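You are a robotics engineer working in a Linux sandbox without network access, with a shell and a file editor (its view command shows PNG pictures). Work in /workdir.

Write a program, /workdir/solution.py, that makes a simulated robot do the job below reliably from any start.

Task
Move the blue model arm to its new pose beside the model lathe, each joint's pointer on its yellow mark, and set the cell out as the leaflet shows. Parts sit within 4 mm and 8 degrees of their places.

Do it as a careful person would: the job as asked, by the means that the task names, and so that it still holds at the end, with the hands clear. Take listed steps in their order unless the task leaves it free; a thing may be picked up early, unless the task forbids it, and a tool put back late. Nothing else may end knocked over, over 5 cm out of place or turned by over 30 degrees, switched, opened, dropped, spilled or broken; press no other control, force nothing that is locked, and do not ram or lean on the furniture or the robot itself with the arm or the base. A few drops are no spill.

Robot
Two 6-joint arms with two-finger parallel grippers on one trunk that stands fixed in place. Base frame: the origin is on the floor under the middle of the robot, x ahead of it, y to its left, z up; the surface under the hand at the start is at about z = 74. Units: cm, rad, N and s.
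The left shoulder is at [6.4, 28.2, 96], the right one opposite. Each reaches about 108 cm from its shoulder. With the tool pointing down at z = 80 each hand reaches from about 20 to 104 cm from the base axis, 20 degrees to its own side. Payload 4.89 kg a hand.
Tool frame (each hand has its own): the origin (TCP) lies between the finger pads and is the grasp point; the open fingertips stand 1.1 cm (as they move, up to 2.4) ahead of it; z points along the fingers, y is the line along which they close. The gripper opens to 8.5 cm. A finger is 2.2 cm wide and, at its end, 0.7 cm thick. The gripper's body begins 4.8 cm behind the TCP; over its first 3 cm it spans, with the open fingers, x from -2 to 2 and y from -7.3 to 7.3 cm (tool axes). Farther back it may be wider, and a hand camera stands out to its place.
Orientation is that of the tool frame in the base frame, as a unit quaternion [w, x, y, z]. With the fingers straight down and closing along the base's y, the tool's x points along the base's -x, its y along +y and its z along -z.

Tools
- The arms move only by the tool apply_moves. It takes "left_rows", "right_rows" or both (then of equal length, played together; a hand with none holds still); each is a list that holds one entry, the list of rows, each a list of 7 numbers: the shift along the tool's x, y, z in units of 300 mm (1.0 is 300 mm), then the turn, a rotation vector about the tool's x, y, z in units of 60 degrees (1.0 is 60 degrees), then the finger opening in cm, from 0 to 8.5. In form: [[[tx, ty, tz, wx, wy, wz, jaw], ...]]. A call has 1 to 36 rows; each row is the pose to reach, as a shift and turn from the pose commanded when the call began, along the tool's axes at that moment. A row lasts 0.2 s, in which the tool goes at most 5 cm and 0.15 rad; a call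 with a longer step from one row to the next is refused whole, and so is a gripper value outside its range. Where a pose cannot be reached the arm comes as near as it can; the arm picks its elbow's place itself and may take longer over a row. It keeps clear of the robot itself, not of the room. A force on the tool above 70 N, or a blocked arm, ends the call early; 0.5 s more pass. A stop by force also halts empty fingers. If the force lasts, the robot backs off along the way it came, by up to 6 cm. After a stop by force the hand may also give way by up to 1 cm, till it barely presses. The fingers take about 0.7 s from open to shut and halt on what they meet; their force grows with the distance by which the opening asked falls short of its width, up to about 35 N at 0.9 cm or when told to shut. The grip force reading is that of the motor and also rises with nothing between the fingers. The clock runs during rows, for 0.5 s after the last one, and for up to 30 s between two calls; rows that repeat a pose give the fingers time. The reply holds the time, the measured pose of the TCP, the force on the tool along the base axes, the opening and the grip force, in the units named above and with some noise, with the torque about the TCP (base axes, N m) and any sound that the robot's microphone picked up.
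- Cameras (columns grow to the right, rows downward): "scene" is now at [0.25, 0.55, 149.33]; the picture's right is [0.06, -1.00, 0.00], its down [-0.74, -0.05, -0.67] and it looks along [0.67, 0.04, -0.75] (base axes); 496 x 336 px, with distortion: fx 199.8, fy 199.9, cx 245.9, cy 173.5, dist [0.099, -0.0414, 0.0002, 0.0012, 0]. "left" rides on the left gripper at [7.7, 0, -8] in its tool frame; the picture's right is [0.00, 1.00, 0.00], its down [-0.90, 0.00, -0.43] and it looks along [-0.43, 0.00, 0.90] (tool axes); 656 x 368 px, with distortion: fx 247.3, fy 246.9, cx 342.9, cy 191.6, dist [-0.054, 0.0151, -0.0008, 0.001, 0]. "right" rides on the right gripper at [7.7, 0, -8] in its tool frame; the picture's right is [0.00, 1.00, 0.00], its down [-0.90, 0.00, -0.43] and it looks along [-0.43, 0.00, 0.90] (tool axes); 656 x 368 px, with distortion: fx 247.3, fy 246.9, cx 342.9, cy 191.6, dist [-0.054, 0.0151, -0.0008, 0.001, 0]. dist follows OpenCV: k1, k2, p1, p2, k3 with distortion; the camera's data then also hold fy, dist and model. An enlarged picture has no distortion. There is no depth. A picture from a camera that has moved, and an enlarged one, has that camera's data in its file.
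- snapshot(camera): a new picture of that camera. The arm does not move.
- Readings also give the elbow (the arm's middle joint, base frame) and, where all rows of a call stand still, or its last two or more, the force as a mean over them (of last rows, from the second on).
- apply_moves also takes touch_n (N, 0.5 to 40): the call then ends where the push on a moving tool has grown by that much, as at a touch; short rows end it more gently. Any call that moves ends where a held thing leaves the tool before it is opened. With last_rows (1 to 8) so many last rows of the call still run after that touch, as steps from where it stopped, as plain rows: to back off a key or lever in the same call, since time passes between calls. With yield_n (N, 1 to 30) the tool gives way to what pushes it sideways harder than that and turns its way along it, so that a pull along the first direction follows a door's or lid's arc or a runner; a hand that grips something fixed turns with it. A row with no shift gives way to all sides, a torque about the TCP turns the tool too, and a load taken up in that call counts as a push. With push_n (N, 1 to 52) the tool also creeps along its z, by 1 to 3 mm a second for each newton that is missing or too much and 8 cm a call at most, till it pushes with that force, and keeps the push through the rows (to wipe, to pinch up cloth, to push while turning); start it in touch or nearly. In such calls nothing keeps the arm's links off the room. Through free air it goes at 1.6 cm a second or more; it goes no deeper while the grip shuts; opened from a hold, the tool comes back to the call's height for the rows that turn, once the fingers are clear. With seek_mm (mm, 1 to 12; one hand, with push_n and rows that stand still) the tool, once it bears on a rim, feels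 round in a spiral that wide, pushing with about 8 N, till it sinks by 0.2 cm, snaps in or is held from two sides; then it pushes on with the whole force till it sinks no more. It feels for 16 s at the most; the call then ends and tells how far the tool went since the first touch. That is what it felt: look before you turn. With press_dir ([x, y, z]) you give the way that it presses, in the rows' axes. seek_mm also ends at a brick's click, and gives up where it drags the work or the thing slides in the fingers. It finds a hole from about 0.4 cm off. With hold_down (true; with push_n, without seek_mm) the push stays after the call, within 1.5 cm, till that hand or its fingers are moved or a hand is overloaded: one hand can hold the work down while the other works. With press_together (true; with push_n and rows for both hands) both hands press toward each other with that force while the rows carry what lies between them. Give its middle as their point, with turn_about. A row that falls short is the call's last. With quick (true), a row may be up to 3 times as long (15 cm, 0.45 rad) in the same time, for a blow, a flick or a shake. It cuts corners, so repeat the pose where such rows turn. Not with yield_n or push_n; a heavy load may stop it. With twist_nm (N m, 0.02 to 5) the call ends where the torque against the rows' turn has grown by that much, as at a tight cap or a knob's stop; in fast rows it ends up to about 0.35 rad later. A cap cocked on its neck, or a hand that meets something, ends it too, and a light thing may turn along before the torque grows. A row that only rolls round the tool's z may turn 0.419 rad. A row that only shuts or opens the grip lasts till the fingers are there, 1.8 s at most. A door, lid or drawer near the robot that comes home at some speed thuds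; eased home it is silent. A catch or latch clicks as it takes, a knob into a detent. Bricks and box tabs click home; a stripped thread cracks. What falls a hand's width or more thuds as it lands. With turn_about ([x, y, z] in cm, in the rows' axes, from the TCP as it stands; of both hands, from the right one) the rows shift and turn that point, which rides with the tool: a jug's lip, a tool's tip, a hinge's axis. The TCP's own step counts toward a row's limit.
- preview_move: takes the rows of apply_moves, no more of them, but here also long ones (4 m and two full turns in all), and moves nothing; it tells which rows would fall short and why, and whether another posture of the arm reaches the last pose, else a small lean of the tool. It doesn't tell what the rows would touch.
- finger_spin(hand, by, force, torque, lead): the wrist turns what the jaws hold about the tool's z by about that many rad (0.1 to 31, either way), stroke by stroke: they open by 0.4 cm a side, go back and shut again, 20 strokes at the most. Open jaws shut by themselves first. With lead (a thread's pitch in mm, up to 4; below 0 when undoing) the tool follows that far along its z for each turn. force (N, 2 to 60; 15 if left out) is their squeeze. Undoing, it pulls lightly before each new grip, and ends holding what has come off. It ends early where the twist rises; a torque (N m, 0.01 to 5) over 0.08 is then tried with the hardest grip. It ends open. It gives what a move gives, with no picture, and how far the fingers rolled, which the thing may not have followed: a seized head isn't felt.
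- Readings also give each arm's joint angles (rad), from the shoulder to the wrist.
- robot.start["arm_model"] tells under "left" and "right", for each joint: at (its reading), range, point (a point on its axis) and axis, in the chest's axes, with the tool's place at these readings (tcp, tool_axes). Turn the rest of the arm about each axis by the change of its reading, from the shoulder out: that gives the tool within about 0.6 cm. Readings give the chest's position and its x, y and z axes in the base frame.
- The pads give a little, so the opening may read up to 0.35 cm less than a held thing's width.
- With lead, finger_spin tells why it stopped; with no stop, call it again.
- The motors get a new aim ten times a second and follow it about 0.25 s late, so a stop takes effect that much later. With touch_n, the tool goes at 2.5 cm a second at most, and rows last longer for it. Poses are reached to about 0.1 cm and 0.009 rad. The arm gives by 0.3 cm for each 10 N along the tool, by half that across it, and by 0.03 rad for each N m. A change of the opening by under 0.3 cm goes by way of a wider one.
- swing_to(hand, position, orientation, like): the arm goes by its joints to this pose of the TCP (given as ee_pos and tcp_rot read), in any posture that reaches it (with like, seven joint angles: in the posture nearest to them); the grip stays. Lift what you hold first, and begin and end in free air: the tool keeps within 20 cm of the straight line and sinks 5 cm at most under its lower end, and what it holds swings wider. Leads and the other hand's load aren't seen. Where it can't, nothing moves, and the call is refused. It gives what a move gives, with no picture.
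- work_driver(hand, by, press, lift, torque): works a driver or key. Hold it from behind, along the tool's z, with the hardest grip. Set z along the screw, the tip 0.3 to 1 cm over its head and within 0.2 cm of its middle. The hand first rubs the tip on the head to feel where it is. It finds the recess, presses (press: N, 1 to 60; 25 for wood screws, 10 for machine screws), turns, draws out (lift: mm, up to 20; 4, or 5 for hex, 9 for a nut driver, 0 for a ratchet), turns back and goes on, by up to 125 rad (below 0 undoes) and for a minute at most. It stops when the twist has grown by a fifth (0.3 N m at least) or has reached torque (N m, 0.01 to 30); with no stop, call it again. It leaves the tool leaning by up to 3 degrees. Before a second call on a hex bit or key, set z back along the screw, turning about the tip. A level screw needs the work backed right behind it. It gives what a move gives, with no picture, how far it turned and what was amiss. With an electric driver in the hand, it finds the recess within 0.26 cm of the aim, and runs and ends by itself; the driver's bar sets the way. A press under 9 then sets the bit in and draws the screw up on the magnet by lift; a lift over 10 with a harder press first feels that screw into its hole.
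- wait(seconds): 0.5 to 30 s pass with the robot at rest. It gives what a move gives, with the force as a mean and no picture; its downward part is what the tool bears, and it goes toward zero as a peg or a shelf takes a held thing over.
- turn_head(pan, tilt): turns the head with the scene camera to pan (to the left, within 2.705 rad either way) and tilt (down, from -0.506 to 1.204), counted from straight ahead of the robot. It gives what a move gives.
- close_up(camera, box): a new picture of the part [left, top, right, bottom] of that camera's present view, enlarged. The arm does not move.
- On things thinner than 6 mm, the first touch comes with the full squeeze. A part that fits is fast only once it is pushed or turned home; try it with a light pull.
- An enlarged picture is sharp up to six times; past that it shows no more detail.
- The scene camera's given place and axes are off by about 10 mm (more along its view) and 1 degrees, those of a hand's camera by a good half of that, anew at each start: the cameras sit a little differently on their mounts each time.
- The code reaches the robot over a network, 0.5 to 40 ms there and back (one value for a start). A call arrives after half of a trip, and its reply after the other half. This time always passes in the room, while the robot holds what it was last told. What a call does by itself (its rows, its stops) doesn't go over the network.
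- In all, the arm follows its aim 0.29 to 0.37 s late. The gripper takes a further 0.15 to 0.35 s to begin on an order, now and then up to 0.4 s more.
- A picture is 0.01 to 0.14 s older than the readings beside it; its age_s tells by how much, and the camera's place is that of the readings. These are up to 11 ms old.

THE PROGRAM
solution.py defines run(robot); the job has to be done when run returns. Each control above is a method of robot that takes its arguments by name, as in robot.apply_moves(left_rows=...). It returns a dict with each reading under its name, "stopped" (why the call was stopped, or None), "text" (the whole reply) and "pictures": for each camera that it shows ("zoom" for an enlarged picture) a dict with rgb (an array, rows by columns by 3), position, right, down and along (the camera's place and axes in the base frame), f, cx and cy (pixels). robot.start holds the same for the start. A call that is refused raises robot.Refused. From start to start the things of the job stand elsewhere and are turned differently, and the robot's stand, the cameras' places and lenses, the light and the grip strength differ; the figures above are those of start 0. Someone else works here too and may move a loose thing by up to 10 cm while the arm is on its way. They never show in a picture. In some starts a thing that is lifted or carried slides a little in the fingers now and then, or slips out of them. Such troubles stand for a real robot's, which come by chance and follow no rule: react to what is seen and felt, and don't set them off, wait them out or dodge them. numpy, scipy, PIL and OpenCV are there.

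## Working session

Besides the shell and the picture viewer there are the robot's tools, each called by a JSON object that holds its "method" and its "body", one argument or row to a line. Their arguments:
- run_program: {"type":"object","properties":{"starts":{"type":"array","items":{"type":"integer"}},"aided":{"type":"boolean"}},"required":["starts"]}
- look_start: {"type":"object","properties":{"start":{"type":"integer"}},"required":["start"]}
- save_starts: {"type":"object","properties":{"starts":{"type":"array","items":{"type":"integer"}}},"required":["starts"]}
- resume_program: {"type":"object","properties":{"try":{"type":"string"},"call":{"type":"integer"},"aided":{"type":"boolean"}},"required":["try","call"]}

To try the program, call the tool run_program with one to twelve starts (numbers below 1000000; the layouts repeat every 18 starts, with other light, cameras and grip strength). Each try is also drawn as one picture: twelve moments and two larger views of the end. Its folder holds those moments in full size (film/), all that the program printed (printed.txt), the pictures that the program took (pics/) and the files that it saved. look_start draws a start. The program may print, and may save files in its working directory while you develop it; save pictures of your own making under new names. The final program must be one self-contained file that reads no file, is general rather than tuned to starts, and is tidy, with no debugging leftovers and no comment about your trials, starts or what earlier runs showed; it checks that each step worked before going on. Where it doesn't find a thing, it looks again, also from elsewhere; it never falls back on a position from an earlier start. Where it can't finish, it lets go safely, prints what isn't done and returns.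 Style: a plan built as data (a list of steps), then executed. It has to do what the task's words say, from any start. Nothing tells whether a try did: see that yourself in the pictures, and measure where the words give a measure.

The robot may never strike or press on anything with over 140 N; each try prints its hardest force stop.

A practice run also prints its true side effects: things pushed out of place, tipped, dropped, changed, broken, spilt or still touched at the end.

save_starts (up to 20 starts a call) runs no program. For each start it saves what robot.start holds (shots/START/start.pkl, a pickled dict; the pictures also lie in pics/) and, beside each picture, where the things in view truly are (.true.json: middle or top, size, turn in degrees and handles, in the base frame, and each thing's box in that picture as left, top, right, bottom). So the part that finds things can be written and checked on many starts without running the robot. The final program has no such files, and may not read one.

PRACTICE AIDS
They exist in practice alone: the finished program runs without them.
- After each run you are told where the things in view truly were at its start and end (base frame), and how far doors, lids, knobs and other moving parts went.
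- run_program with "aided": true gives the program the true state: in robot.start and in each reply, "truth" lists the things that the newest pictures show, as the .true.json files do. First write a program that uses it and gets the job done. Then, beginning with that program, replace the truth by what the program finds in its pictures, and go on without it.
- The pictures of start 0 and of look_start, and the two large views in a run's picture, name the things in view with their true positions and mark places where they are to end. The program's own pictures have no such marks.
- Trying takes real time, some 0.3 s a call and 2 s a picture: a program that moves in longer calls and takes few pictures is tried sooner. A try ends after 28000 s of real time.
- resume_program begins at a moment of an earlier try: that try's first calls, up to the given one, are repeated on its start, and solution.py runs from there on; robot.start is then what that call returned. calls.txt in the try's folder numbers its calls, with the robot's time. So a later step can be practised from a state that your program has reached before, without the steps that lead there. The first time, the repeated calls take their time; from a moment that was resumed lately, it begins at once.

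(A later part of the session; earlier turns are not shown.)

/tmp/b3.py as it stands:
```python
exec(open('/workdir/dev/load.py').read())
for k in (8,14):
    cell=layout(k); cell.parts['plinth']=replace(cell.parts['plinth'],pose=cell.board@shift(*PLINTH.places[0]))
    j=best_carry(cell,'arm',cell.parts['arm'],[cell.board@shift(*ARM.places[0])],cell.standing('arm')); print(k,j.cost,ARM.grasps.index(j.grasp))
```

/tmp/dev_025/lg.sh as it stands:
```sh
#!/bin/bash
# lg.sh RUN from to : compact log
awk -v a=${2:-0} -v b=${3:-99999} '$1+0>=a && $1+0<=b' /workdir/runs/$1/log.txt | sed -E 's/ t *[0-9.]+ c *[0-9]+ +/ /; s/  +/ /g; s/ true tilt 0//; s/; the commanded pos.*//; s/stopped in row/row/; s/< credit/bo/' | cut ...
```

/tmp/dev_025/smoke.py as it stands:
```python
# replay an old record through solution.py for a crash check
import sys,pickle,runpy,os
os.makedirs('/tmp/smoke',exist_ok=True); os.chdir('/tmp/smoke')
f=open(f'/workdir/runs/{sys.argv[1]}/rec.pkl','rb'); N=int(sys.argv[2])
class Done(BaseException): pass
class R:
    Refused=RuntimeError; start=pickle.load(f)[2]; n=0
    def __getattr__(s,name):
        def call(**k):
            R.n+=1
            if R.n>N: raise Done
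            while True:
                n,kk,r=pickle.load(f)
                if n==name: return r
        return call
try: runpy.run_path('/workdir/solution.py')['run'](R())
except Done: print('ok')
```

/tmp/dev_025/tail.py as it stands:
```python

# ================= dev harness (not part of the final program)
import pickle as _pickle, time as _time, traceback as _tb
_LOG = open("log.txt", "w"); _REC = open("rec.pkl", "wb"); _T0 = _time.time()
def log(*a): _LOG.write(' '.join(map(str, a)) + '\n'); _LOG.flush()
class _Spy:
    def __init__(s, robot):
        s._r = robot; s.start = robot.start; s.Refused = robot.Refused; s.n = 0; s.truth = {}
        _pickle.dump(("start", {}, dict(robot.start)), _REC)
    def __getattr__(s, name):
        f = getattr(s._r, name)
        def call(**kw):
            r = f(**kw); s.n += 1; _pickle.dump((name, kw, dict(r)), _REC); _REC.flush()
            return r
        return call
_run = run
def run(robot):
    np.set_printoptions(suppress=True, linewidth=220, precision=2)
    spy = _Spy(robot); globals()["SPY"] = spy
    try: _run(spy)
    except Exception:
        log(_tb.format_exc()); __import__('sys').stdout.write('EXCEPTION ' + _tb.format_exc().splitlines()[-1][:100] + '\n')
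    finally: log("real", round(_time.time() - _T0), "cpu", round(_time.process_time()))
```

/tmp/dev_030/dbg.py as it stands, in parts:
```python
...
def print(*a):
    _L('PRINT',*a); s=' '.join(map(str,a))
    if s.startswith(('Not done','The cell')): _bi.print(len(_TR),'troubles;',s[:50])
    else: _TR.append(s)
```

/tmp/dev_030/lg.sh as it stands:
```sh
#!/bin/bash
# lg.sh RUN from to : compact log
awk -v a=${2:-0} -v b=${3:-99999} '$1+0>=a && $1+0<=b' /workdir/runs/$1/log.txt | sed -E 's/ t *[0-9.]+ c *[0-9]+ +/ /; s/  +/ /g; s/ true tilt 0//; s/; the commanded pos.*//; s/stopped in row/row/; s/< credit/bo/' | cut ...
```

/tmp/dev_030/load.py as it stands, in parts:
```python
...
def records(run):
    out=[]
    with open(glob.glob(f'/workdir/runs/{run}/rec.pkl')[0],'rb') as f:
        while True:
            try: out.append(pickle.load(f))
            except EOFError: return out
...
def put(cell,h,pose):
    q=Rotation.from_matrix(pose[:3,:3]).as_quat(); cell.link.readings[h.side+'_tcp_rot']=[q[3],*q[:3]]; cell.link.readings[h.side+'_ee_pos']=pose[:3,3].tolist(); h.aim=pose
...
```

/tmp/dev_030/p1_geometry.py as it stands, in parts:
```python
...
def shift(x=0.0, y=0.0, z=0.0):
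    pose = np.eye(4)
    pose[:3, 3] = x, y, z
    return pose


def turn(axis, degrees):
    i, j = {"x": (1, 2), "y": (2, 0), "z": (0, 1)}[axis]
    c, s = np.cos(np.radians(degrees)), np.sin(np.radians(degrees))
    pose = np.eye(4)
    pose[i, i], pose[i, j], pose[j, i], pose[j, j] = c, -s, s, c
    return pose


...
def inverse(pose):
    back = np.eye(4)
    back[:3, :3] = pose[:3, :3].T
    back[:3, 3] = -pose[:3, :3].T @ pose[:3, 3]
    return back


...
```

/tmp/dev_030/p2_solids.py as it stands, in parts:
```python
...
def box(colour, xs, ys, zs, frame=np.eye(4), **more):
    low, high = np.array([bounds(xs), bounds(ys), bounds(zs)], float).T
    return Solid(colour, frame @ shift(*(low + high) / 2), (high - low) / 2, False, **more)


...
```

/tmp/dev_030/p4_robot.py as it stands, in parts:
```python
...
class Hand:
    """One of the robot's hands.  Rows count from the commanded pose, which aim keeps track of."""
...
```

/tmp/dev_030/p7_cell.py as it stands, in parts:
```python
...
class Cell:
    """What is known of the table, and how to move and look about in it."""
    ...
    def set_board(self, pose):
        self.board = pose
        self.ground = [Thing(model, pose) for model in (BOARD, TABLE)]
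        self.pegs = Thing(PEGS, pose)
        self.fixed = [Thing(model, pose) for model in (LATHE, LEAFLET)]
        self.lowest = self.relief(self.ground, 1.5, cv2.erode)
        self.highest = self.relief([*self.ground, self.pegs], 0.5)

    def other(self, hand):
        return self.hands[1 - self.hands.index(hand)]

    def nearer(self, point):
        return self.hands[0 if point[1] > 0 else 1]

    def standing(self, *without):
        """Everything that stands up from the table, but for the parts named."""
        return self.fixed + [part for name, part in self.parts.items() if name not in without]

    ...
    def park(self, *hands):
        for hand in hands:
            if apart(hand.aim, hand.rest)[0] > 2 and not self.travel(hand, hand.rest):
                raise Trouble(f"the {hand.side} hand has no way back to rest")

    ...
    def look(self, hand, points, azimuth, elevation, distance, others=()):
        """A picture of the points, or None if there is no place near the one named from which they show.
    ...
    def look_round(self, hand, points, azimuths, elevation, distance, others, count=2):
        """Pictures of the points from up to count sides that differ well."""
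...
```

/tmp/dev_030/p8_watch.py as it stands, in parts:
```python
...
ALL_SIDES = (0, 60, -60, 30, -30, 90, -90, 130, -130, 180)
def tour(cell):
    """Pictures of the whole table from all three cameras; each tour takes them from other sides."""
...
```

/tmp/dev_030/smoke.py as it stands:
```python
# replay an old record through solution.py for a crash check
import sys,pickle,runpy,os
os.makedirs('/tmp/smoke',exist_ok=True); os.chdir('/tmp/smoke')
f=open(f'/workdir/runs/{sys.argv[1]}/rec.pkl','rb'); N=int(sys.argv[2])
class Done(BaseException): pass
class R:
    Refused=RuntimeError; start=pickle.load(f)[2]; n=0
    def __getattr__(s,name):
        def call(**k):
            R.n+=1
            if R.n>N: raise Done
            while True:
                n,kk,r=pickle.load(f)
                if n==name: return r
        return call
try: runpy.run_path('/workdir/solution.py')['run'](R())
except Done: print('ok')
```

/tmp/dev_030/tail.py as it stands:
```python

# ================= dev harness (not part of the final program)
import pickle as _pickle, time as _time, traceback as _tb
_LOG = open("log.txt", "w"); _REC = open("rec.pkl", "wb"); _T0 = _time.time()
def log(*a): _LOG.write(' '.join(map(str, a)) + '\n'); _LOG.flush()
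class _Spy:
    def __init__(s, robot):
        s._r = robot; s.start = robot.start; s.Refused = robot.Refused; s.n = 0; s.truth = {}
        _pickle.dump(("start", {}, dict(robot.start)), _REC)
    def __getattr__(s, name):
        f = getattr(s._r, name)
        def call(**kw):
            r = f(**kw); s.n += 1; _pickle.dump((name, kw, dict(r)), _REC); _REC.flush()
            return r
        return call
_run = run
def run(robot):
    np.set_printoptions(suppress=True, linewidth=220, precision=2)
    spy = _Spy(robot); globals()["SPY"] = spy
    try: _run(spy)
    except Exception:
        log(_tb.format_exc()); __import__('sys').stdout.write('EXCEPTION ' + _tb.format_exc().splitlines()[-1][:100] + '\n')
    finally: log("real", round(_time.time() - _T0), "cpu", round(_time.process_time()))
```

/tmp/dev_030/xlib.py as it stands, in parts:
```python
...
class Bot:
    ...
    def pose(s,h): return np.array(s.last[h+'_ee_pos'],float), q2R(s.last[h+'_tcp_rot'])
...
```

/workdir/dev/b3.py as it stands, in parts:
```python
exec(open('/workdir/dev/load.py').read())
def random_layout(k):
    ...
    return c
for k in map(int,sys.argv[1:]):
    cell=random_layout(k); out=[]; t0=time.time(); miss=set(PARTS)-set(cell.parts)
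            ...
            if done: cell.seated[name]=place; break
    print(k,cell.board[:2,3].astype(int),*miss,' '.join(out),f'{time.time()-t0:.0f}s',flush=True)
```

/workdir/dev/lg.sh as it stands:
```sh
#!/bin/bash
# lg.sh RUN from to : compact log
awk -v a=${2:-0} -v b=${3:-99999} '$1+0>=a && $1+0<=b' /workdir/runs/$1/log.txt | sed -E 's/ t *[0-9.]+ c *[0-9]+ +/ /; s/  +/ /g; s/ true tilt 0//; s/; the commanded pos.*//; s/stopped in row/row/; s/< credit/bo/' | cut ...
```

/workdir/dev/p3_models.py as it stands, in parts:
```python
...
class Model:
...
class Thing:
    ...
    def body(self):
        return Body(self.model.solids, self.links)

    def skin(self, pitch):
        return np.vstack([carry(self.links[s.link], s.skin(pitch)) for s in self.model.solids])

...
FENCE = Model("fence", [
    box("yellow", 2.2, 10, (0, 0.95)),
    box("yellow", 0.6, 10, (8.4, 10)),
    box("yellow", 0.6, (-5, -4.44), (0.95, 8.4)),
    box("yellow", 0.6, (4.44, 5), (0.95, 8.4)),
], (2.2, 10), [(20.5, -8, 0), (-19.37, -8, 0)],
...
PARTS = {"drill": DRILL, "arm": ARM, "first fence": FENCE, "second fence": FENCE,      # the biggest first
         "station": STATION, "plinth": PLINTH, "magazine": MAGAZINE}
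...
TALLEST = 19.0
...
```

```bash
cd /workdir && cat > /tmp/b5.py <<'EOF'
s=open('/workdir/dev/b3.py').read(); exec(s[:s.index('for k in map')])
def go(h,*poses,**k):
    for p in poses: put(C,h,p)
Hand.go=go
Cell.shoot=lambda c,cam,pts: object()
for bx,by in [(54,0),(59,-10),(59,15),(79,10),(79,-10),(79,-15),(84,0),(64,-15),(74,15)]:
    t0=time.time(); C=c=random_layout(1); old=c.board; c.set_board(shift(bx,by,75.2)@turn('z',-90))
    parts={n:replace(t,pose=c.board@inverse(old)@t.pose) for n,t in c.parts.items()}
    c.parts={"unseen": Thing(Model("unseen", [box("grey", 130, (-22, 50), (0, TALLEST - 1))]), c.board)}
    n=len(tour(c)); c.parts=parts; out=[]
    def ex(name,hand):
        part=c.parts[name]; c.park(c.other(hand))
        return len(c.look_round(hand,part.skin(2),ALL_SIDES,40,16+1.2*part.body.radius,c.standing(name)))
    a=[ex(m,c.nearer(c.parts[m].pose[:3,3])) for m in PARTS]
    for m in ('plinth','arm'): c.parts[m]=replace(c.parts[m],pose=c.board@shift(*PARTS[m].places[0]))
    c.park(c.hands[0]); d=[int(bool(c.look(c.hands[1],c.parts['arm'].skin(2),az,el,28))) for az,el in ((0, 25), (-90, 55), (180, 60), (90, 55), (-130, 60), (130, 60), (25, 35), (-25, 35))]
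    for m in PARTS: c.parts[m]=replace(c.parts[m],pose=c.board@shift(*PARTS[m].places[-1 if 'second' in m else 0]),angles=np.array([135,30,15,-45.]))
    b=[ex(m,c.nearer(c.parts[m].pose[:3,3])) for m in PARTS]
    print(bx,by,'tour',n,'loose',a,'dials',d,'seated',b,f'{time.time()-t0:.0f}s',flush=True)
EOF
python3 /tmp/b5.py
```

```text
54 0 tour 17 loose [2, 2, 2, 2, 2, 2, 2] dials [1, 1, 1, 1, 1, 1, 1, 1] seated [2, 2, 2, 2, 2, 0, 2] 3s
59 -10 tour 17 loose [2, 2, 2, 2, 2, 2, 2] dials [1, 1, 1, 1, 1, 1, 1, 1] seated [2, 2, 2, 2, 2, 0, 2] 3s
59 15 tour 17 loose [2, 2, 2, 2, 2, 2, 2] dials [1, 1, 1, 1, 1, 1, 1, 1] seated [2, 2, 2, 2, 2, 0, 2] 2s
79 10 tour 15 loose [2, 2, 2, 2, 2, 2, 2] dials [1, 1, 1, 1, 1, 1, 1, 1] seated [2, 2, 2, 2, 2, 0, 2] 2s
79 -10 tour 15 loose [2, 2, 2, 2, 2, 2, 2] dials [1, 1, 0, 1, 1, 1, 1, 1] seated [2, 2, 2, 2, 2, 0, 2] 2s
79 -15 tour 13 loose [2, 2, 2, 2, 2, 2, 2] dials [1, 1, 0, 1, 1, 1, 1, 1] seated [2, 2, 2, 2, 2, 0, 2] 2s
84 0 tour 11 loose [1, 2, 2, 2, 2, 2, 2] dials [1, 1, 1, 1, 1, 1, 1, 1] seated [2, 2, 2, 2, 2, 0, 2] 2s
64 -15 tour 17 loose [2, 2, 2, 2, 2, 2, 2] dials [1, 1, 0, 1, 1, 1, 1, 1] seated [2, 2, 2, 2, 2, 0, 2] 2s
74 15 tour 15 loose [2, 2, 2, 2, 2, 2, 2] dials [1, 1, 1, 1, 1, 1, 1, 1] seated [2, 2, 2, 2, 2, 0, 2] 2s
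```

```bash
cd /workdir && cat > /tmp/hook.py <<'EOF'

import os as _os
if _os.urandom(1)[0]%2:
    for _g in FENCE.grasps[26:32]: _g.merit+=4
EOF
./build.sh /tmp/hook.py dev/dbg.py dev/tail.py && python3 dev/smoke.py 024_start101 45 2>&1 | tail -3; awk 'length>120' dev/p[0-9]_*.py
```

```text
2137 solution.py
ok
```

{"method": "run_program", "body": {
  "starts": [136,137,138,139,140,141,142,143,144,145,146,147],
  "aided": true
}}

```text
start 136: the program ran to its end; ended at 1056 s after 508 calls; force stops 0; side effects: none; picture: runs/031_start136/film.png
truly, at the start (base frame, cm): model plinth middle [64.5, -28.8, 75.6], turned -29.0 degrees; model station middle [70.6, -18.6, 77.9], turned 104.0 degrees; model drilling machine middle [86.9, -27.8, 82.2], turned -69.0 degrees; model magazine middle [52.1, 43.9, 77.5], turned -156.0 degrees; model fence middle [77.9, 40.9, 79.0], turned -102.0 degrees; model fence middle [66.0, 39.5, 79.0], turned -117.0 degrees; blue model arm middle [66.4, 18.1, 76.3], turned 87.0 degrees; model forearm middle [66.3, 16.9, 87.9], turned to 60.0 degrees (shut -75.0, open 60.0); model upper arm middle [66.2, 14.8, 86.9], turned to -30.0 degrees (shut -60.0, open 75.0); model wrist middle [66.6, 22.6, 84.0], turned to 15.0 degrees (shut -90.0, open 90.0); model turret middle [66.4, 18.1, 80.3], turned to 0.0 degrees (shut -165.0, open 165.0)
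truly, at the end (base frame, cm): model plinth middle [60.5, 2.5, 76.8], turned -90.0 degrees; model station middle [66.5, -5.0, 79.1], turned -90.0 degrees; model drilling machine middle [77.8, -6.5, 83.4], turned -90.0 degrees; model magazine middle [58.5, 12.0, 78.7], turned -90.0 degrees; model fence middle [61.0, 29.3, 80.2], turned -90.0 degrees; model fence middle [61.0, -10.5, 80.2], turned -90.0 degrees; blue model arm middle [60.5, 2.5, 78.5], turned -90.0 degrees
truly, parts that move: model forearm turns from -75 (shut) to 60 (open) degrees: 60 at the start, 14.5 to 60 on the way, 15.4 at the end; model upper arm turns from -60 (shut) to 75 (open) degrees: -30 at the start, -30.1 to 30.6 on the way, 30.5 at the end; model wrist turns from -90 (shut) to 90 (open) degrees: 15 at the start, -46.4 to 15.1 on the way, -44.8 at the end; model turret turns from -165 (shut) to 165 (open) degrees: 0 at the start, -0.4 to 134.9 on the way, 134.9 at the end
0 troubles; The cell is set out.

start 137: the program ran to its end; ended at 984 s after 480 calls; force stops 0; side effects: none; picture: runs/031_start137/film.png
truly, at the start (base frame, cm): model plinth middle [53.6, -32.1, 75.6], turned 73.0 degrees; model station middle [56.4, -22.1, 77.9], turned -84.0 degrees; model drilling machine middle [81.5, -22.5, 82.2], turned -116.0 degrees; model magazine middle [69.5, 52.0, 77.5], turned 43.0 degrees; model fence middle [61.8, 38.3, 79.0], turned -86.0 degrees; model fence middle [56.2, 47.6, 79.0], turned -97.0 degrees; blue model arm middle [61.0, 5.9, 76.3], turned -88.0 degrees; model upper arm middle [60.9, 9.2, 86.9], turned to -30.0 degrees (shut -60.0, open 75.0); model forearm middle [61.0, 7.1, 87.9], turned to 60.0 degrees (shut -75.0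, open 60.0); model leaflet middle [90.7, 10.2, 98.3], turned -90.0 degrees; model turret middle [61.0, 5.9, 80.3], turned to 0.0 degrees (shut -165.0, open 165.0); model wrist middle [61.2, 1.4, 84.0], turned to 15.0 degrees (shut -90.0, open 90.0)
truly, at the end (base frame, cm): model plinth middle [50.5, 2.5, 76.8], turned -90.0 degrees; model station middle [56.5, -5.0, 79.1], turned -90.0 degrees; model drilling machine middle [67.8, -6.5, 83.4], turned -90.0 degrees; model magazine middle [48.5, 12.0, 78.7], turned 90.0 degrees; model fence middle [51.0, -10.5, 80.2], turned -90.0 degrees; model fence middle [51.0, 29.3, 80.2], turned -90.0 degrees; blue model arm middle [50.5, 2.5, 78.5], turned -90.0 degrees
truly, parts that move: model upper arm turns from -60 (shut) to 75 (open) degrees: -30 at the start, -30.1 to 31.9 on the way, 30.5 at the end; model forearm turns from -75 (shut) to 60 (open) degrees: 60 at the start, 14.6 to 60 on the way, 15.5 at the end; model turret turns from -165 (shut) to 165 (open) degrees: 0 at the start, -0.2 to 135.1 on the way, 135 at the end; model wrist turns from -90 (shut) to 90 (open) degrees: 15 at the start, -48 to 15.1 on the way, -44.8 at the end
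0 troubles; The cell is set out.

start 138: the program ran to its end; ended at 971 s after 472 calls; force stops 0; side effects: none; picture: runs/031_start138/film.png
truly, at the start (base frame, cm): model plinth middle [69.8, -35.0, 75.6], turned -22.0 degrees; model station middle [54.8, -35.0, 77.9], turned -71.0 degrees; model drilling machine middle [81.7, -36.8, 82.2], turned 137.0 degrees; model magazine middle [61.2, 24.6, 77.5], turned 17.0 degrees; model fence middle [82.6, 23.3, 79.0], turned -92.0 degrees; model fence middle [58.8, 34.8, 79.0], turned -107.0 degrees; blue model arm middle [51.2, 5.1, 75.1], turned -67.0 degrees; model forearm middle [50.7, 6.3, 86.7], turned to 60.0 degrees (shut -75.0, open 60.0); model upper arm middle [49.9, 8.3, 85.6], turned to -31.9 degrees (shut -60.0, open 75.0); model wrist middle [52.9, 0.9, 82.9], turned to 15.3 degrees (shut -90.0, open 90.0); model turret middle [51.2, 5.1, 79.1], turned to 0.0 degrees (shut -165.0, open 165.0)
truly, at the end (base frame, cm): model plinth middle [60.5, -12.5, 76.8], turned -90.0 degrees; model station middle [66.5, -20.0, 79.1], turned -90.0 degrees; model drilling machine middle [77.8, -21.5, 83.4], turned -90.0 degrees; model magazine middle [58.5, -3.0, 78.7], turned -90.0 degrees; model fence middle [61.0, -25.5, 80.2], turned -89.0 degrees; model fence middle [61.0, 14.3, 80.2], turned -90.0 degrees; blue model arm middle [60.5, -12.5, 78.5], turned -90.0 degrees
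truly, parts that move: model forearm turns from -75 (shut) to 60 (open) degrees: 60 at the start, 14.9 to 60 on the way, 15.6 at the end; model upper arm turns from -60 (shut) to 75 (open) degrees: -31.9 at the start, -32 to 30.5 on the way, 30.4 at the end; model wrist turns from -90 (shut) to 90 (open) degrees: 15.3 at the start, -46.4 to 15.3 on the way, -44.8 at the end; model turret turns from -165 (shut) to 165 (open) degrees: 0 at the start, -0.4 to 135.1 on the way, 135 at the end
0 troubles; The cell is set out.

start 139: the program ran to its end; ended at 1040 s after 501 calls; force stops 0; side effects: none; picture: runs/031_start139/film.png
truly, at the start (base frame, cm): model plinth middle [41.1, -26.8, 75.6], turned -176.0 degrees; model station middle [60.4, -23.5, 77.9], turned 145.0 degrees; model drilling machine middle [73.1, -32.8, 82.2], turned 76.0 degrees; model magazine middle [43.4, 35.3, 77.5], turned 59.0 degrees; model fence middle [72.2, 31.4, 79.0], turned -119.0 degrees; model fence middle [57.9, 43.3, 79.0], turned -122.0 degrees; blue model arm middle [50.2, 11.3, 76.3], turned 49.0 degrees; model forearm middle [49.5, 10.4, 87.9], turned to 60.0 degrees (shut -75.0, open 60.0); model upper arm middle [48.1, 8.8, 86.9], turned to -30.0 degrees (shut -60.0, open 75.0); model wrist middle [53.2, 14.8, 84.0], turned to 15.0 degrees (shut -90.0, open 90.0); model turret middle [50.2, 11.3, 80.3], turned to 0.0 degrees (shut -165.0, open 165.0)
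truly, at the end (base frame, cm): model plinth middle [50.5, -2.5, 76.8], turned -90.0 degrees; model station middle [56.5, -10.0, 79.1], turned -90.0 degrees; model drilling machine middle [67.8, -11.5, 83.4], turned -90.0 degrees; model magazine middle [48.5, 7.0, 78.7], turned 90.0 degrees; model fence middle [51.0, -15.5, 80.2], turned -90.0 degrees; model fence middle [51.0, 24.3, 80.2], turned -90.0 degrees; blue model arm middle [50.5, -2.5, 78.5], turned -90.0 degrees
truly, parts that move: model forearm turns from -75 (shut) to 60 (open) degrees: 60 at the start, 13.7 to 60 on the way, 15.3 at the end; model upper arm turns from -60 (shut) to 75 (open) degrees: -30 at the start, -30.2 to 31 on the way, 30.5 at the end; model wrist turns from -90 (shut) to 90 (open) degrees: 15 at the start, -47.2 to 15.2 on the way, -44.8 at the end; model turret turns from -165 (shut) to 165 (open) degrees: 0 at the start, -0.1 to 134.9 on the way, 134.9 at the end
0 troubles; The cell is set out.

start 140: the program ran to its end; ended at 1180 s after 539 calls; force stops 0; side effects: none; picture: runs/031_start140/film.png
truly, at the start (base frame, cm): model plinth middle [64.5, -40.0, 75.6], turned -51.0 degrees; model station middle [70.0, -29.5, 77.9], turned -178.0 degrees; model drilling machine middle [81.5, -35.7, 82.2], turned -78.0 degrees; model magazine middle [75.9, 44.9, 77.5], turned -104.0 degrees; model fence middle [93.1, 29.3, 79.0], turned -125.0 degrees; model fence middle [78.7, 30.7, 79.0], turned -79.0 degrees; blue model arm middle [80.8, 13.0, 76.3], turned 85.0 degrees; model forearm middle [80.7, 11.8, 87.9], turned to 60.0 degrees (shut -75.0, open 60.0); model wrist middle [81.2, 17.5, 84.0], turned to 15.0 degrees (shut -90.0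, open 90.0); model upper arm middle [80.6, 9.7, 86.9], turned to -30.0 degrees (shut -60.0, open 75.0); model turret middle [80.8, 13.0, 80.3], turned to 0.0 degrees (shut -165.0, open 165.0)
truly, at the end (base frame, cm): model plinth middle [70.5, -7.4, 76.8], turned -90.0 degrees; model station middle [76.5, -15.0, 79.1], turned -90.0 degrees; model drilling machine middle [87.8, -16.5, 83.4], turned -90.0 degrees; model magazine middle [68.5, 2.0, 78.7], turned -90.0 degrees; model fence middle [71.0, 19.4, 80.2], turned -90.0 degrees; model fence middle [71.0, -20.5, 80.2], turned -90.0 degrees; blue model arm middle [70.5, -7.4, 78.5], turned -90.0 degrees
truly, parts that move: model forearm turns from -75 (shut) to 60 (open) degrees: 60 at the start, 15.1 to 60 on the way, 15.5 at the end; model wrist turns from -90 (shut) to 90 (open) degrees: 15 at the start, -46.9 to 15.1 on the way, -44.8 at the end; model upper arm turns from -60 (shut) to 75 (open) degrees: -30 at the start, -30.2 to 30.7 on the way, 30.4 at the end; model turret turns from -165 (shut) to 165 (open) degrees: 0 at the start, -0.5 to 133.9 on the way, 133.9 at the end
1 troubles; The cell is set out.

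start 141: the program ran to its end; ended at 1041 s after 494 calls; force stops 0; side effects: none; picture: runs/031_start141/film.png
truly, at the start (base frame, cm): model plinth middle [47.5, -30.6, 75.6], turned -161.0 degrees; model station middle [65.3, -32.1, 77.9], turned 1.0 degrees; model drilling machine middle [80.2, -25.4, 82.2], turned 1.0 degrees; model magazine middle [55.9, 36.2, 77.5], turned 17.0 degrees; model fence middle [77.8, 30.5, 79.0], turned -91.0 degrees; model fence middle [66.6, 42.1, 79.0], turned -108.0 degrees; blue model arm middle [65.5, 15.2, 76.3], turned -78.0 degrees; model forearm middle [65.2, 16.3, 87.9], turned to 60.0 degrees (shut -75.0, open 60.0); model upper arm middle [64.8, 18.4, 86.9], turned to -30.0 degrees (shut -60.0, open 75.0); model wrist middle [66.4, 10.7, 84.0], turned to 15.0 degrees (shut -90.0, open 90.0); model turret middle [65.5, 15.2, 80.3], turned to 0.0 degrees (shut -165.0, open 165.0); model leaflet middle [95.9, 4.6, 98.3], turned -89.0 degrees
truly, at the end (base frame, cm): model plinth middle [55.5, -2.5, 76.8], turned -90.0 degrees; model station middle [61.5, -10.0, 79.1], turned -90.0 degrees; model drilling machine middle [72.8, -11.5, 83.4], turned -90.0 degrees; model magazine middle [53.5, 7.0, 78.7], turned 90.0 degrees; model fence middle [56.0, -15.5, 80.2], turned -90.0 degrees; model fence middle [56.0, 24.3, 80.2], turned -90.0 degrees; blue model arm middle [55.5, -2.5, 78.5], turned -89.0 degrees
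truly, parts that move: model forearm turns from -75 (shut) to 60 (open) degrees: 60 at the start, 14.8 to 60 on the way, 15.4 at the end; model upper arm turns from -60 (shut) to 75 (open) degrees: -30 at the start, -30.2 to 31.4 on the way, 30.6 at the end; model wrist turns from -90 (shut) to 90 (open) degrees: 15 at the start, -47.5 to 15.1 on the way, -44.8 at the end; model turret turns from -165 (shut) to 165 (open) degrees: 0 at the start, -0.1 to 134.5 on the way, 134.5 at the end
1 troubles; The cell is set out.

start 142: the program ran to its end; ended at 1151 s after 550 calls; force stops 0; side effects: none; picture: runs/031_start142/film.png
truly, at the start (base frame, cm): model plinth middle [50.3, -35.0, 75.6], turned 70.0 degrees; model station middle [62.3, -38.5, 77.9], turned -76.0 degrees; model drilling machine middle [74.5, -34.0, 82.2], turned 71.0 degrees; model magazine middle [71.0, 41.1, 77.5], turned -76.0 degrees; model fence middle [61.6, 27.9, 79.0], turned -74.0 degrees; model fence middle [79.0, 30.1, 79.0], turned -65.0 degrees; blue model arm middle [60.7, -4.5, 76.3], turned -179.0 degrees; model forearm middle [61.8, -4.5, 87.9], turned to 60.0 degrees (shut -75.0, open 60.0); model upper arm middle [64.0, -4.4, 86.9], turned to -30.0 degrees (shut -60.0, open 75.0); model wrist middle [56.1, -4.5, 84.0], turned to 15.0 degrees (shut -90.0, open 90.0); model turret middle [60.7, -4.5, 80.3], turned to 0.0 degrees (shut -165.0, open 165.0)
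truly, at the end (base frame, cm): model plinth middle [55.5, -7.5, 76.8], turned -90.0 degrees; model station middle [61.5, -15.0, 79.1], turned -90.0 degrees; model drilling machine middle [72.8, -16.5, 83.4], turned -91.0 degrees; model magazine middle [53.5, 2.0, 78.7], turned -90.0 degrees; model fence middle [56.0, -20.5, 80.2], turned -90.0 degrees; model fence middle [56.0, 19.3, 80.2], turned -90.0 degrees; blue model arm middle [55.5, -7.5, 78.5], turned -89.0 degrees
truly, parts that move: model forearm turns from -75 (shut) to 60 (open) degrees: 60 at the start, 15.2 to 60 on the way, 15.5 at the end; model upper arm turns from -60 (shut) to 75 (open) degrees: -30 at the start, -31.1 to 30.6 on the way, 30.5 at the end; model wrist turns from -90 (shut) to 90 (open) degrees: 15 at the start, -46.5 to 15.2 on the way, -44.8 at the end; model turret turns from -165 (shut) to 165 (open) degrees: 0 at the start, -0.5 to 134.1 on the way, 134.1 at the end
1 troubles; The cell is set out.

start 143: the program ran to its end; ended at 1184 s after 564 calls; force stops 0; side effects: none; picture: runs/031_start143/film.png
truly, at the start (base frame, cm): model plinth middle [55.4, -34.7, 75.6], turned -123.0 degrees; model station middle [62.3, -24.1, 77.9], turned -155.0 degrees; model drilling machine middle [74.1, -36.2, 82.2], turned -164.0 degrees; model magazine middle [54.6, 37.0, 77.5], turned -85.0 degrees; model fence middle [72.7, 33.1, 79.0], turned -102.0 degrees; model fence middle [79.2, 38.5, 79.0], turned -83.0 degrees; blue model arm middle [65.5, 13.1, 76.3], turned 22.0 degrees; model forearm middle [64.4, 12.7, 87.9], turned to 60.0 degrees (shut -75.0, open 60.0); model upper arm middle [62.4, 11.9, 86.9], turned to -30.0 degrees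 (shut -60.0, open 75.0); model wrist middle [69.7, 14.9, 84.0], turned to 15.0 degrees (shut -90.0, open 90.0); model turret middle [65.5, 13.1, 80.3], turned to 0.0 degrees (shut -165.0, open 165.0)
truly, at the end (base frame, cm): model plinth middle [60.5, -2.5, 76.8], turned -90.0 degrees; model station middle [66.5, -10.0, 79.1], turned -90.0 degrees; model drilling machine middle [77.8, -11.5, 83.4], turned -90.0 degrees; model magazine middle [58.5, 7.0, 78.7], turned -90.0 degrees; model fence middle [61.0, -15.5, 80.2], turned -90.0 degrees; model fence middle [61.0, 24.3, 80.2], turned -90.0 degrees; blue model arm middle [60.6, -2.5, 78.5], turned -90.0 degrees
truly, parts that move: model forearm turns from -75 (shut) to 60 (open) degrees: 60 at the start, 14.2 to 60 on the way, 15.3 at the end; model upper arm turns from -60 (shut) to 75 (open) degrees: -30 at the start, -30.3 to 32 on the way, 30.8 at the end; model wrist turns from -90 (shut) to 90 (open) degrees: 15 at the start, -47.3 to 15.1 on the way, -44.8 at the end; model turret turns from -165 (shut) to 165 (open) degrees: 0 at the start, -0.3 to 135.3 on the way, 135.1 at the end
1 troubles; The cell is set out.

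start 144: the program ran to its end; ended at 1159 s after 539 calls; force stops 0; side effects: none; picture: runs/031_start144/film.png
truly, at the start (base frame, cm): model plinth middle [51.5, -25.1, 75.6], turned 116.0 degrees; model station middle [55.7, -38.9, 77.9], turned -74.0 degrees; model drilling machine middle [65.9, -25.5, 82.2], turned 112.0 degrees; model magazine middle [81.8, 33.2, 77.5], turned 146.0 degrees; model fence middle [59.6, 35.9, 79.0], turned -88.0 degrees; model fence middle [66.1, 45.2, 79.0], turned -111.0 degrees; blue model arm middle [58.7, 17.3, 76.3], turned -83.0 degrees; model forearm middle [58.6, 18.5, 87.9], turned to 60.0 degrees (shut -75.0, open 60.0); model upper arm middle [58.3, 20.6, 86.9], turned to -30.0 degrees (shut -60.0, open 75.0); model wrist middle [59.3, 12.8, 84.0], turned to 15.0 degrees (shut -90.0, open 90.0); model turret middle [58.7, 17.3, 80.3], turned to 0.0 degrees (shut -165.0, open 165.0)
truly, at the end (base frame, cm): model plinth middle [55.5, -2.5, 76.8], turned -90.0 degrees; model station middle [61.5, -10.0, 79.1], turned -90.0 degrees; model drilling machine middle [72.8, -11.5, 83.4], turned -90.0 degrees; model magazine middle [53.5, 7.0, 78.7], turned 90.0 degrees; model fence middle [56.0, -15.5, 80.2], turned 90.0 degrees; model fence middle [56.0, 24.3, 80.2], turned -90.0 degrees; blue model arm middle [55.5, -2.6, 78.5], turned -90.0 degrees
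truly, parts that move: model forearm turns from -75 (shut) to 60 (open) degrees: 60 at the start, 14.9 to 60 on the way, 15.4 at the end; model upper arm turns from -60 (shut) to 75 (open) degrees: -30 at the start, -30.1 to 31.3 on the way, 30.4 at the end; model wrist turns from -90 (shut) to 90 (open) degrees: 15 at the start, -46.1 to 15.1 on the way, -44.8 at the end; model turret turns from -165 (shut) to 165 (open) degrees: 0 at the start, -0.9 to 135 on the way, 135 at the end
0 troubles; The cell is set out.

start 145: the program ran to its end; ended at 1031 s after 499 calls; force stops 0; side effects: none; picture: runs/031_start145/film.png
truly, at the start (base frame, cm): model plinth middle [70.6, -31.9, 75.6], turned 64.0 degrees; model station middle [65.9, -41.1, 77.9], turned 14.0 degrees; model drilling machine middle [76.9, -43.0, 82.2], turned 65.0 degrees; model magazine middle [52.0, 26.7, 77.5], turned -142.0 degrees; model fence middle [75.0, 24.8, 79.0], turned -119.0 degrees; model fence middle [62.8, 28.9, 79.0], turned -117.0 degrees; blue model arm middle [58.5, 6.0, 76.3], turned -49.0 degrees; model forearm middle [57.7, 6.9, 87.9], turned to 60.0 degrees (shut -75.0, open 60.0); model upper arm middle [56.3, 8.5, 86.9], turned to -30.0 degrees (shut -60.0, open 75.0); model wrist middle [61.5, 2.6, 84.0], turned to 15.0 degrees (shut -90.0, open 90.0); model turret middle [58.5, 6.0, 80.3], turned to 0.0 degrees (shut -165.0, open 165.0)
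truly, at the end (base frame, cm): model plinth middle [55.5, -12.5, 76.8], turned -90.0 degrees; model station middle [61.5, -20.0, 79.1], turned -90.0 degrees; model drilling machine middle [72.8, -21.5, 83.4], turned -90.0 degrees; model magazine middle [53.5, -3.0, 78.7], turned -90.0 degrees; model fence middle [56.0, -25.5, 80.2], turned 90.0 degrees; model fence middle [56.0, 14.3, 80.2], turned -90.0 degrees; blue model arm middle [55.4, -12.5, 78.5], turned -90.0 degrees
truly, parts that move: model forearm turns from -75 (shut) to 60 (open) degrees: 60 at the start, 14.9 to 60 on the way, 15.9 at the end; model upper arm turns from -60 (shut) to 75 (open) degrees: -30 at the start, -35.5 to 30.9 on the way, 30.4 at the end; model wrist turns from -90 (shut) to 90 (open) degrees: 15 at the start, -47.7 to 15.1 on the way, -44.8 at the end; model turret turns from -165 (shut) to 165 (open) degrees: 0 at the start, -0.1 to 134.8 on the way, 134.8 at the end
0 troubles; The cell is set out.

start 146: the program ran to its end; ended at 1069 s after 519 calls; force stops 0; side effects: none; picture: runs/031_start146/film.png
truly, at the start (base frame, cm): model plinth middle [73.5, -37.5, 75.6], turned 132.0 degrees; model station middle [61.2, -47.4, 77.9], turned 22.0 degrees; model drilling machine middle [89.0, -46.3, 82.2], turned 41.0 degrees; model magazine middle [90.1, 21.2, 77.5], turned -66.0 degrees; model fence middle [80.7, 17.5, 79.0], turned -109.0 degrees; model fence middle [70.4, 30.9, 79.0], turned -106.0 degrees; blue model arm middle [71.0, -5.8, 76.3], turned 117.0 degrees; model wrist middle [68.9, -1.7, 84.0], turned to 15.0 degrees (shut -90.0, open 90.0); model forearm middle [71.5, -6.8, 87.9], turned to 60.0 degrees (shut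 -75.0, open 60.0); model upper arm middle [72.5, -8.7, 86.9], turned to -30.0 degrees (shut -60.0, open 75.0); model turret middle [71.0, -5.8, 80.3], turned to 0.0 degrees (shut -165.0, open 165.0)
truly, at the end (base frame, cm): model plinth middle [65.5, -17.5, 76.8], turned -90.0 degrees; model station middle [71.5, -25.0, 79.1], turned -90.0 degrees; model drilling machine middle [82.8, -26.5, 83.4], turned -89.0 degrees; model magazine middle [63.5, -8.0, 78.7], turned -90.0 degrees; model fence middle [66.0, -30.5, 80.2], turned -90.0 degrees; model fence middle [66.0, 9.3, 80.2], turned -90.0 degrees; blue model arm middle [65.5, -17.5, 78.5], turned -90.0 degrees
truly, parts that move: model wrist turns from -90 (shut) to 90 (open) degrees: 15 at the start, -47.4 to 15.1 on the way, -44.8 at the end; model forearm turns from -75 (shut) to 60 (open) degrees: 60 at the start, 15.3 to 60 on the way, 15.5 at the end; model upper arm turns from -60 (shut) to 75 (open) degrees: -30 at the start, -30 to 31.1 on the way, 30.1 at the end; model turret turns from -165 (shut) to 165 (open) degrees: 0 at the start, -0.6 to 134.7 on the way, 134.7 at the end
1 troubles; The cell is set out.

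start 147: the program ran to its end; ended at 1011 s after 503 calls; force stops 0; side effects: none; picture: runs/031_start147/film.png
truly, at the start (base frame, cm): model plinth middle [56.3, -18.6, 75.6], turned -24.0 degrees; model station middle [62.0, -29.7, 77.9], turned -102.0 degrees; model drilling machine middle [73.0, -24.3, 82.2], turned 16.0 degrees; model magazine middle [50.9, 44.2, 77.5], turned 36.0 degrees; model fence middle [55.4, 37.4, 79.0], turned -95.0 degrees; model fence middle [73.4, 48.6, 79.0], turned -58.0 degrees; blue model arm middle [78.1, 37.7, 75.1], turned -146.0 degrees; model wrist middle [74.5, 35.2, 82.9], turned to 15.3 degrees (shut -90.0, open 90.0); model forearm middle [79.3, 38.4, 86.7], turned to 60.0 degrees (shut -75.0, open 60.0); model upper arm middle [81.0, 39.6, 85.6], turned to -32.0 degrees (shut -60.0, open 75.0); model turret middle [78.1, 37.7, 79.1], turned to -0.0 degrees (shut -165.0, open 165.0)
truly, at the end (base frame, cm): model plinth middle [55.5, 2.5, 76.8], turned -90.0 degrees; model station middle [61.5, -5.0, 79.1], turned -90.0 degrees; model drilling machine middle [72.8, -6.5, 83.4], turned -90.0 degrees; model magazine middle [53.5, 12.0, 78.7], turned 90.0 degrees; model fence middle [56.0, -10.5, 80.2], turned -91.0 degrees; model fence middle [56.0, 29.3, 80.2], turned -90.0 degrees; blue model arm middle [55.5, 2.5, 78.5], turned -90.0 degrees
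truly, parts that move: model wrist turns from -90 (shut) to 90 (open) degrees: 15.3 at the start, -46.7 to 15.3 on the way, -44.8 at the end; model forearm turns from -75 (shut) to 60 (open) degrees: 60 at the start, 15 to 60 on the way, 15.9 at the end; model upper arm turns from -60 (shut) to 75 (open) degrees: -32 at the start, -32 to 31.4 on the way, 30.3 at the end; model turret turns from -165 (shut) to 165 (open) degrees: -0 at the start, -0.4 to 134.8 on the way, 134.8 at the end
0 troubles; The cell is set out.
```

```bash
cd /workdir && grep -H "PRINT" runs/031_*/log.txt | grep -v "set out" | cut -c1-220; python3 dev/slips.py '031_*' | tail -20; grep -H "> perform .*fence" runs/031_*/log.txt | grep -c " g\(2[6-9]\|3[01]\) "; grep -h "< set_down" runs/03[01]_*/log.txt | sed 's/.*off goal \[//; s/\]//' | awk '{d=sqrt($1*$1+$2*$2); if(d>m)m=d; s+=d; n++; if($3>0.2)h++} END{print n,s/n,m,h}'
```

```text
runs/031_start140/log.txt: 336 t 794.8 c  197  PRINT set the magazine on its pegs: the magazine stands 0.1 cm and 16 degrees from where it was seen
runs/031_start141/log.txt:  42 t 130.0 c   61  PRINT set the plinth on its pegs: the plinth stands 5.3 cm and 1 degrees from where it was seen
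runs/031_start142/log.txt: 244 t 605.5 c   91  PRINT set the station on its pegs: the pictures do not show the station where it was
runs/031_start143/log.txt: 411 t 918.5 c  141  PRINT set the right fence on its pegs: the second fence is no longer in the fingers as it was; they are 0.0 cm apart
runs/031_start146/log.txt:  42 t 129.2 c   43  PRINT set the plinth on its pegs: the plinth stands 7.5 cm and 5 degrees from where it was seen
31_start136 98 odel a moved [-0.5 -0.   0.3] tilt 2 5 gap 2.07 2.07 F 18.2 dt 4.6 held 7.5 foot 76.7 
31_start136 314 magazi moved [-0.1 -0.1  2.4] tilt 0 0 gap 2.16 2.16 F 17.3 dt 5.0 held 7.7 foot 74.0 
31_start138 85 odel a moved [-0.5 -0.   0.3] tilt 0 4 gap 2.09 2.09 F 18.4 dt 2.7 held 2.7 foot 75.5 
31_start138 89 odel a moved [-0.2  0.   0.3] tilt 4 5 gap 2.09 2.09 F 19.3 dt 3.6 held 6.3 foot 76.2 
31_start142 47 odel a moved [-0.8 -0.   0.6] tilt 0 8 gap 2.05 2.05 F 18.7 dt 2.6 held 2.6 foot 76.5 
31_start142 124 odel a moved [-0.4 -0.1  0.3] tilt 0 5 gap 2.06 2.06 F 18.7 dt 2.6 held 2.6 foot 76.7 
31_start142 128 odel a moved [-0.2  0.   0.3] tilt 5 5 gap 2.06 2.06 F 18.4 dt 3.8 held 6.4 foot 78.4 
31_start143 444 fence moved [-0.   0.   0.5] tilt 0 0 gap 0.58 0.61 F 32.5 dt 2.3 held 14.4 foot 75.6 
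13
180 0.0666131 0.4998 
```

```bash
cd /workdir && grep -n "^      magazine" runs/031_start140/log.txt | cut -c1-200; dev/lg.sh 031_start140 326 352 | grep -v ' bo ' | cut -c1-170 | head -36; grep -H "< set_down" runs/03[01]_*/log.txt | sed 's/< set_down off goal \[/ /; s/\]//' | awk '{n=NF; d=sqrt($(n-5)^2+$(n-4)^2); if(d>0.25) print}' | cut -c1-160
```

```text
86:      magazine magazine [-44.85  -3.13  -1.2 ] yaw -174.6 lean 0.0  ERR [-0.06  0.01  0.   19.36] true tilt 0
 329 < examine drill [16.46 8.8 0. ] yaw -0.0 lean 0.0 ERR [-0.02 0.1 0. -0.05] seated (16.5, 8.8, 0) doubtful False
 329 === STEP set the magazine on its pegs
 329 > set_out magazine (-2, -10.5, 0)
 330 > review
 331 < next_carry [magazine left g10 to [ -2. -10.5 0. ] 180 cost 1.0]
 331 > perform [magazine left g10 to [ -2. -10.5 0. ] 180 cost 1.0]
 331 > grip left magazine
 336 < track magazine [-44.8 -3.03 -1.2 ] yaw 169.1 lean 0.0 ERR [ 0.05 -0.04 0. 3.08]
 336 TROUBLE in grip the magazine stands 0.1 cm and 16 degrees from where it was seen
 336 PRINT set the magazine on its pegs: the magazine stands 0.1 cm and 16 degrees from where it was seen
 336 > let_go
 336 === STEP set the magazine on its pegs
 336 > set_out magazine (-2, -10.5, 0)
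 338 > review
 339 > examine left magazine
 344 < examine magazine [-44.83 -3.09 -1.2 ] yaw 166.8 lean 0.0 ERR [-0.01 -0.01 0. 0.77] seated None doubtful False
 346 < next_carry [magazine left g7 to [ -2. -10.5 0. ] 180 cost 1.6]
 346 > perform [magazine left g7 to [ -2. -10.5 0. ] 180 cost 1.6]
 346 > grip left magazine
 350 < track magazine [-44.76 -3.11 -1.2 ] yaw 166.3 lean 0.0 ERR [-0.04 -0.08 0. 0.28]
 352 send left 14 {'touch_n': 12} True miss [ 0.01 0.05 -0.01] 0.1 F [-0.8 -0.4 -0.3] gap 4.45 
runs/030_start131/log.txt: 428 t 976.7 c  279        0.47 -0.17  0.04  0.52  1.09  0.22
```

```bash
cd /workdir && grep -h "joint_path" runs/03[01]_*/log.txt | grep "135" | sed 's/.*joint_path//' | awk '{$1=$1};1' | sed 's/^\[\[[^]]*\]//' | cut -c1-110 | sed 's/\[ *-\?[01]\.[0-9]* /[0 /' | sort | uniq -c | sort -rn | head; python3 - <<'EOF'
exec(open('/workdir/dev/load.py').read())
for run in ('030_start124','030_start131','031_start140'):
    R=records(run); last=None; out=[]
    for i,(n,k,r) in enumerate(R):
        J={u['name']:u['now'] for u in (r.get('truth') or []) if 'now' in u}
        if len(J)==4:
            v=[J['model '+k] for k in ('turret','upper arm','forearm','wrist')]
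            if last is None or np.abs(np.subtract(v,last)).max()>3: out.append(f'{i}:{np.round(v).astype(int).tolist()}'); last=v
    print(run,*out)
EOF
```

```text
      1  [0 0. 15. -46.04] [125. 0. 15. -46.04] [125. 30. 15. -46.04] [135. 30. 15. -46.04]]
      1  [0 0. 15. -45.9 ] [125. 0. 15. -45.9 ] [125. 30. 15. -45.9 ] [135. 30. 15. -45.9 ]]
      1  [0 0. 15. -45.6 ] [125. 0. 15. -45.6 ] [125. 30. 15. -45.6 ] [135. 30. 15. -45.6 ]]
      1  [0 0. 15. -45.42] [125. 0. 15. -45.42] [125. 30. 15. -45.42] [135. 30. 15. -45.42]]
      1  [0 0. 15. -45.25] [125. 0. 15. -45.25] [125. 30. 15. -45.25] [135. 30. 15. -45.25]]
      1  [0 0. 15. -45.19] [125. 0. 15. -45.19] [125. 30. 15. -45.19] [135. 30. 15. -45.19]]
      1  [0 0. 15. -45.18] [125. 0. 15. -45.18] [125. 30. 15. -45.18] [135. 30. 15. -45.18]]
      1  [0 0. 15. -44.99] [125. 0. 15. -44.99] [125. 30. 15. -44.99] [135. 30. 15. -44.99]]
      1  [0 0. 15. -44.98] [125. 0. 15. -44.98] [125. 30. 15. -44.98] [135. 30. 15. -44.98]]
      1  [0 0. 15. -44.84] [125. 0. 15. -44.84] [125. 30. 15. -44.84] [135. 30. 15. -44.84]]
030_start124 0:[0, -30, 60, 15] 180:[-1, 30, 15, 15] 199:[0, 30, 15, -46] 216:[0, 0, 16, -45] 217:[63, 0, 16, -45] 218:[125, 0, 16, -45] 219:[125, 30, 15, -45] 220:[135, 30, 15, -45]
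030_start131 0:[0, -30, 60, 15] 173:[-1, 30, 15, 15] 189:[-1, 31, 16, -48] 205:[-1, 0, 16, -45] 206:[61, 0, 16, -45] 207:[123, -1, 17, -45] 208:[123, 30, 15, -45] 209:[133, 30, 15, -45]
031_start140 0:[0, -30, 60, 15] 188:[0, 30, 16, 15] 205:[0, 30, 16, -16] 222:[0, 31, 16, -47] 238:[0, 0, 15, -45] 239:[62, 0, 15, -45] 240:[124, 0, 15, -45] 241:[124, 30, 15, -45] 242:[134, 30, 16, -45]
```

```bash
cd /workdir && ls && wc -l dev/p[0-9]_*.py && cat build.sh && awk 'length>120 {print FILENAME": "FNR}' dev/p[0-9]_*.py
```

```text
__pycache__
build.sh
dev
pics
runs
shots
solution.py
start0
  108 dev/p1_geometry.py
  116 dev/p2_solids.py
  218 dev/p3_models.py
  206 dev/p4_robot.py
  233 dev/p5_vision.py
  164 dev/p6_finding.py
  240 dev/p7_cell.py
  210 dev/p8_watch.py
  504 dev/p9_job.py
 1999 total
#!/bin/bash
# ./build.sh [extra dev files]  -> solution.py
cd /workdir; cat dev/p[0-9]_*.py "$@" > solution.py; python3 -m py_compile solution.py && wc -l solution.py
```

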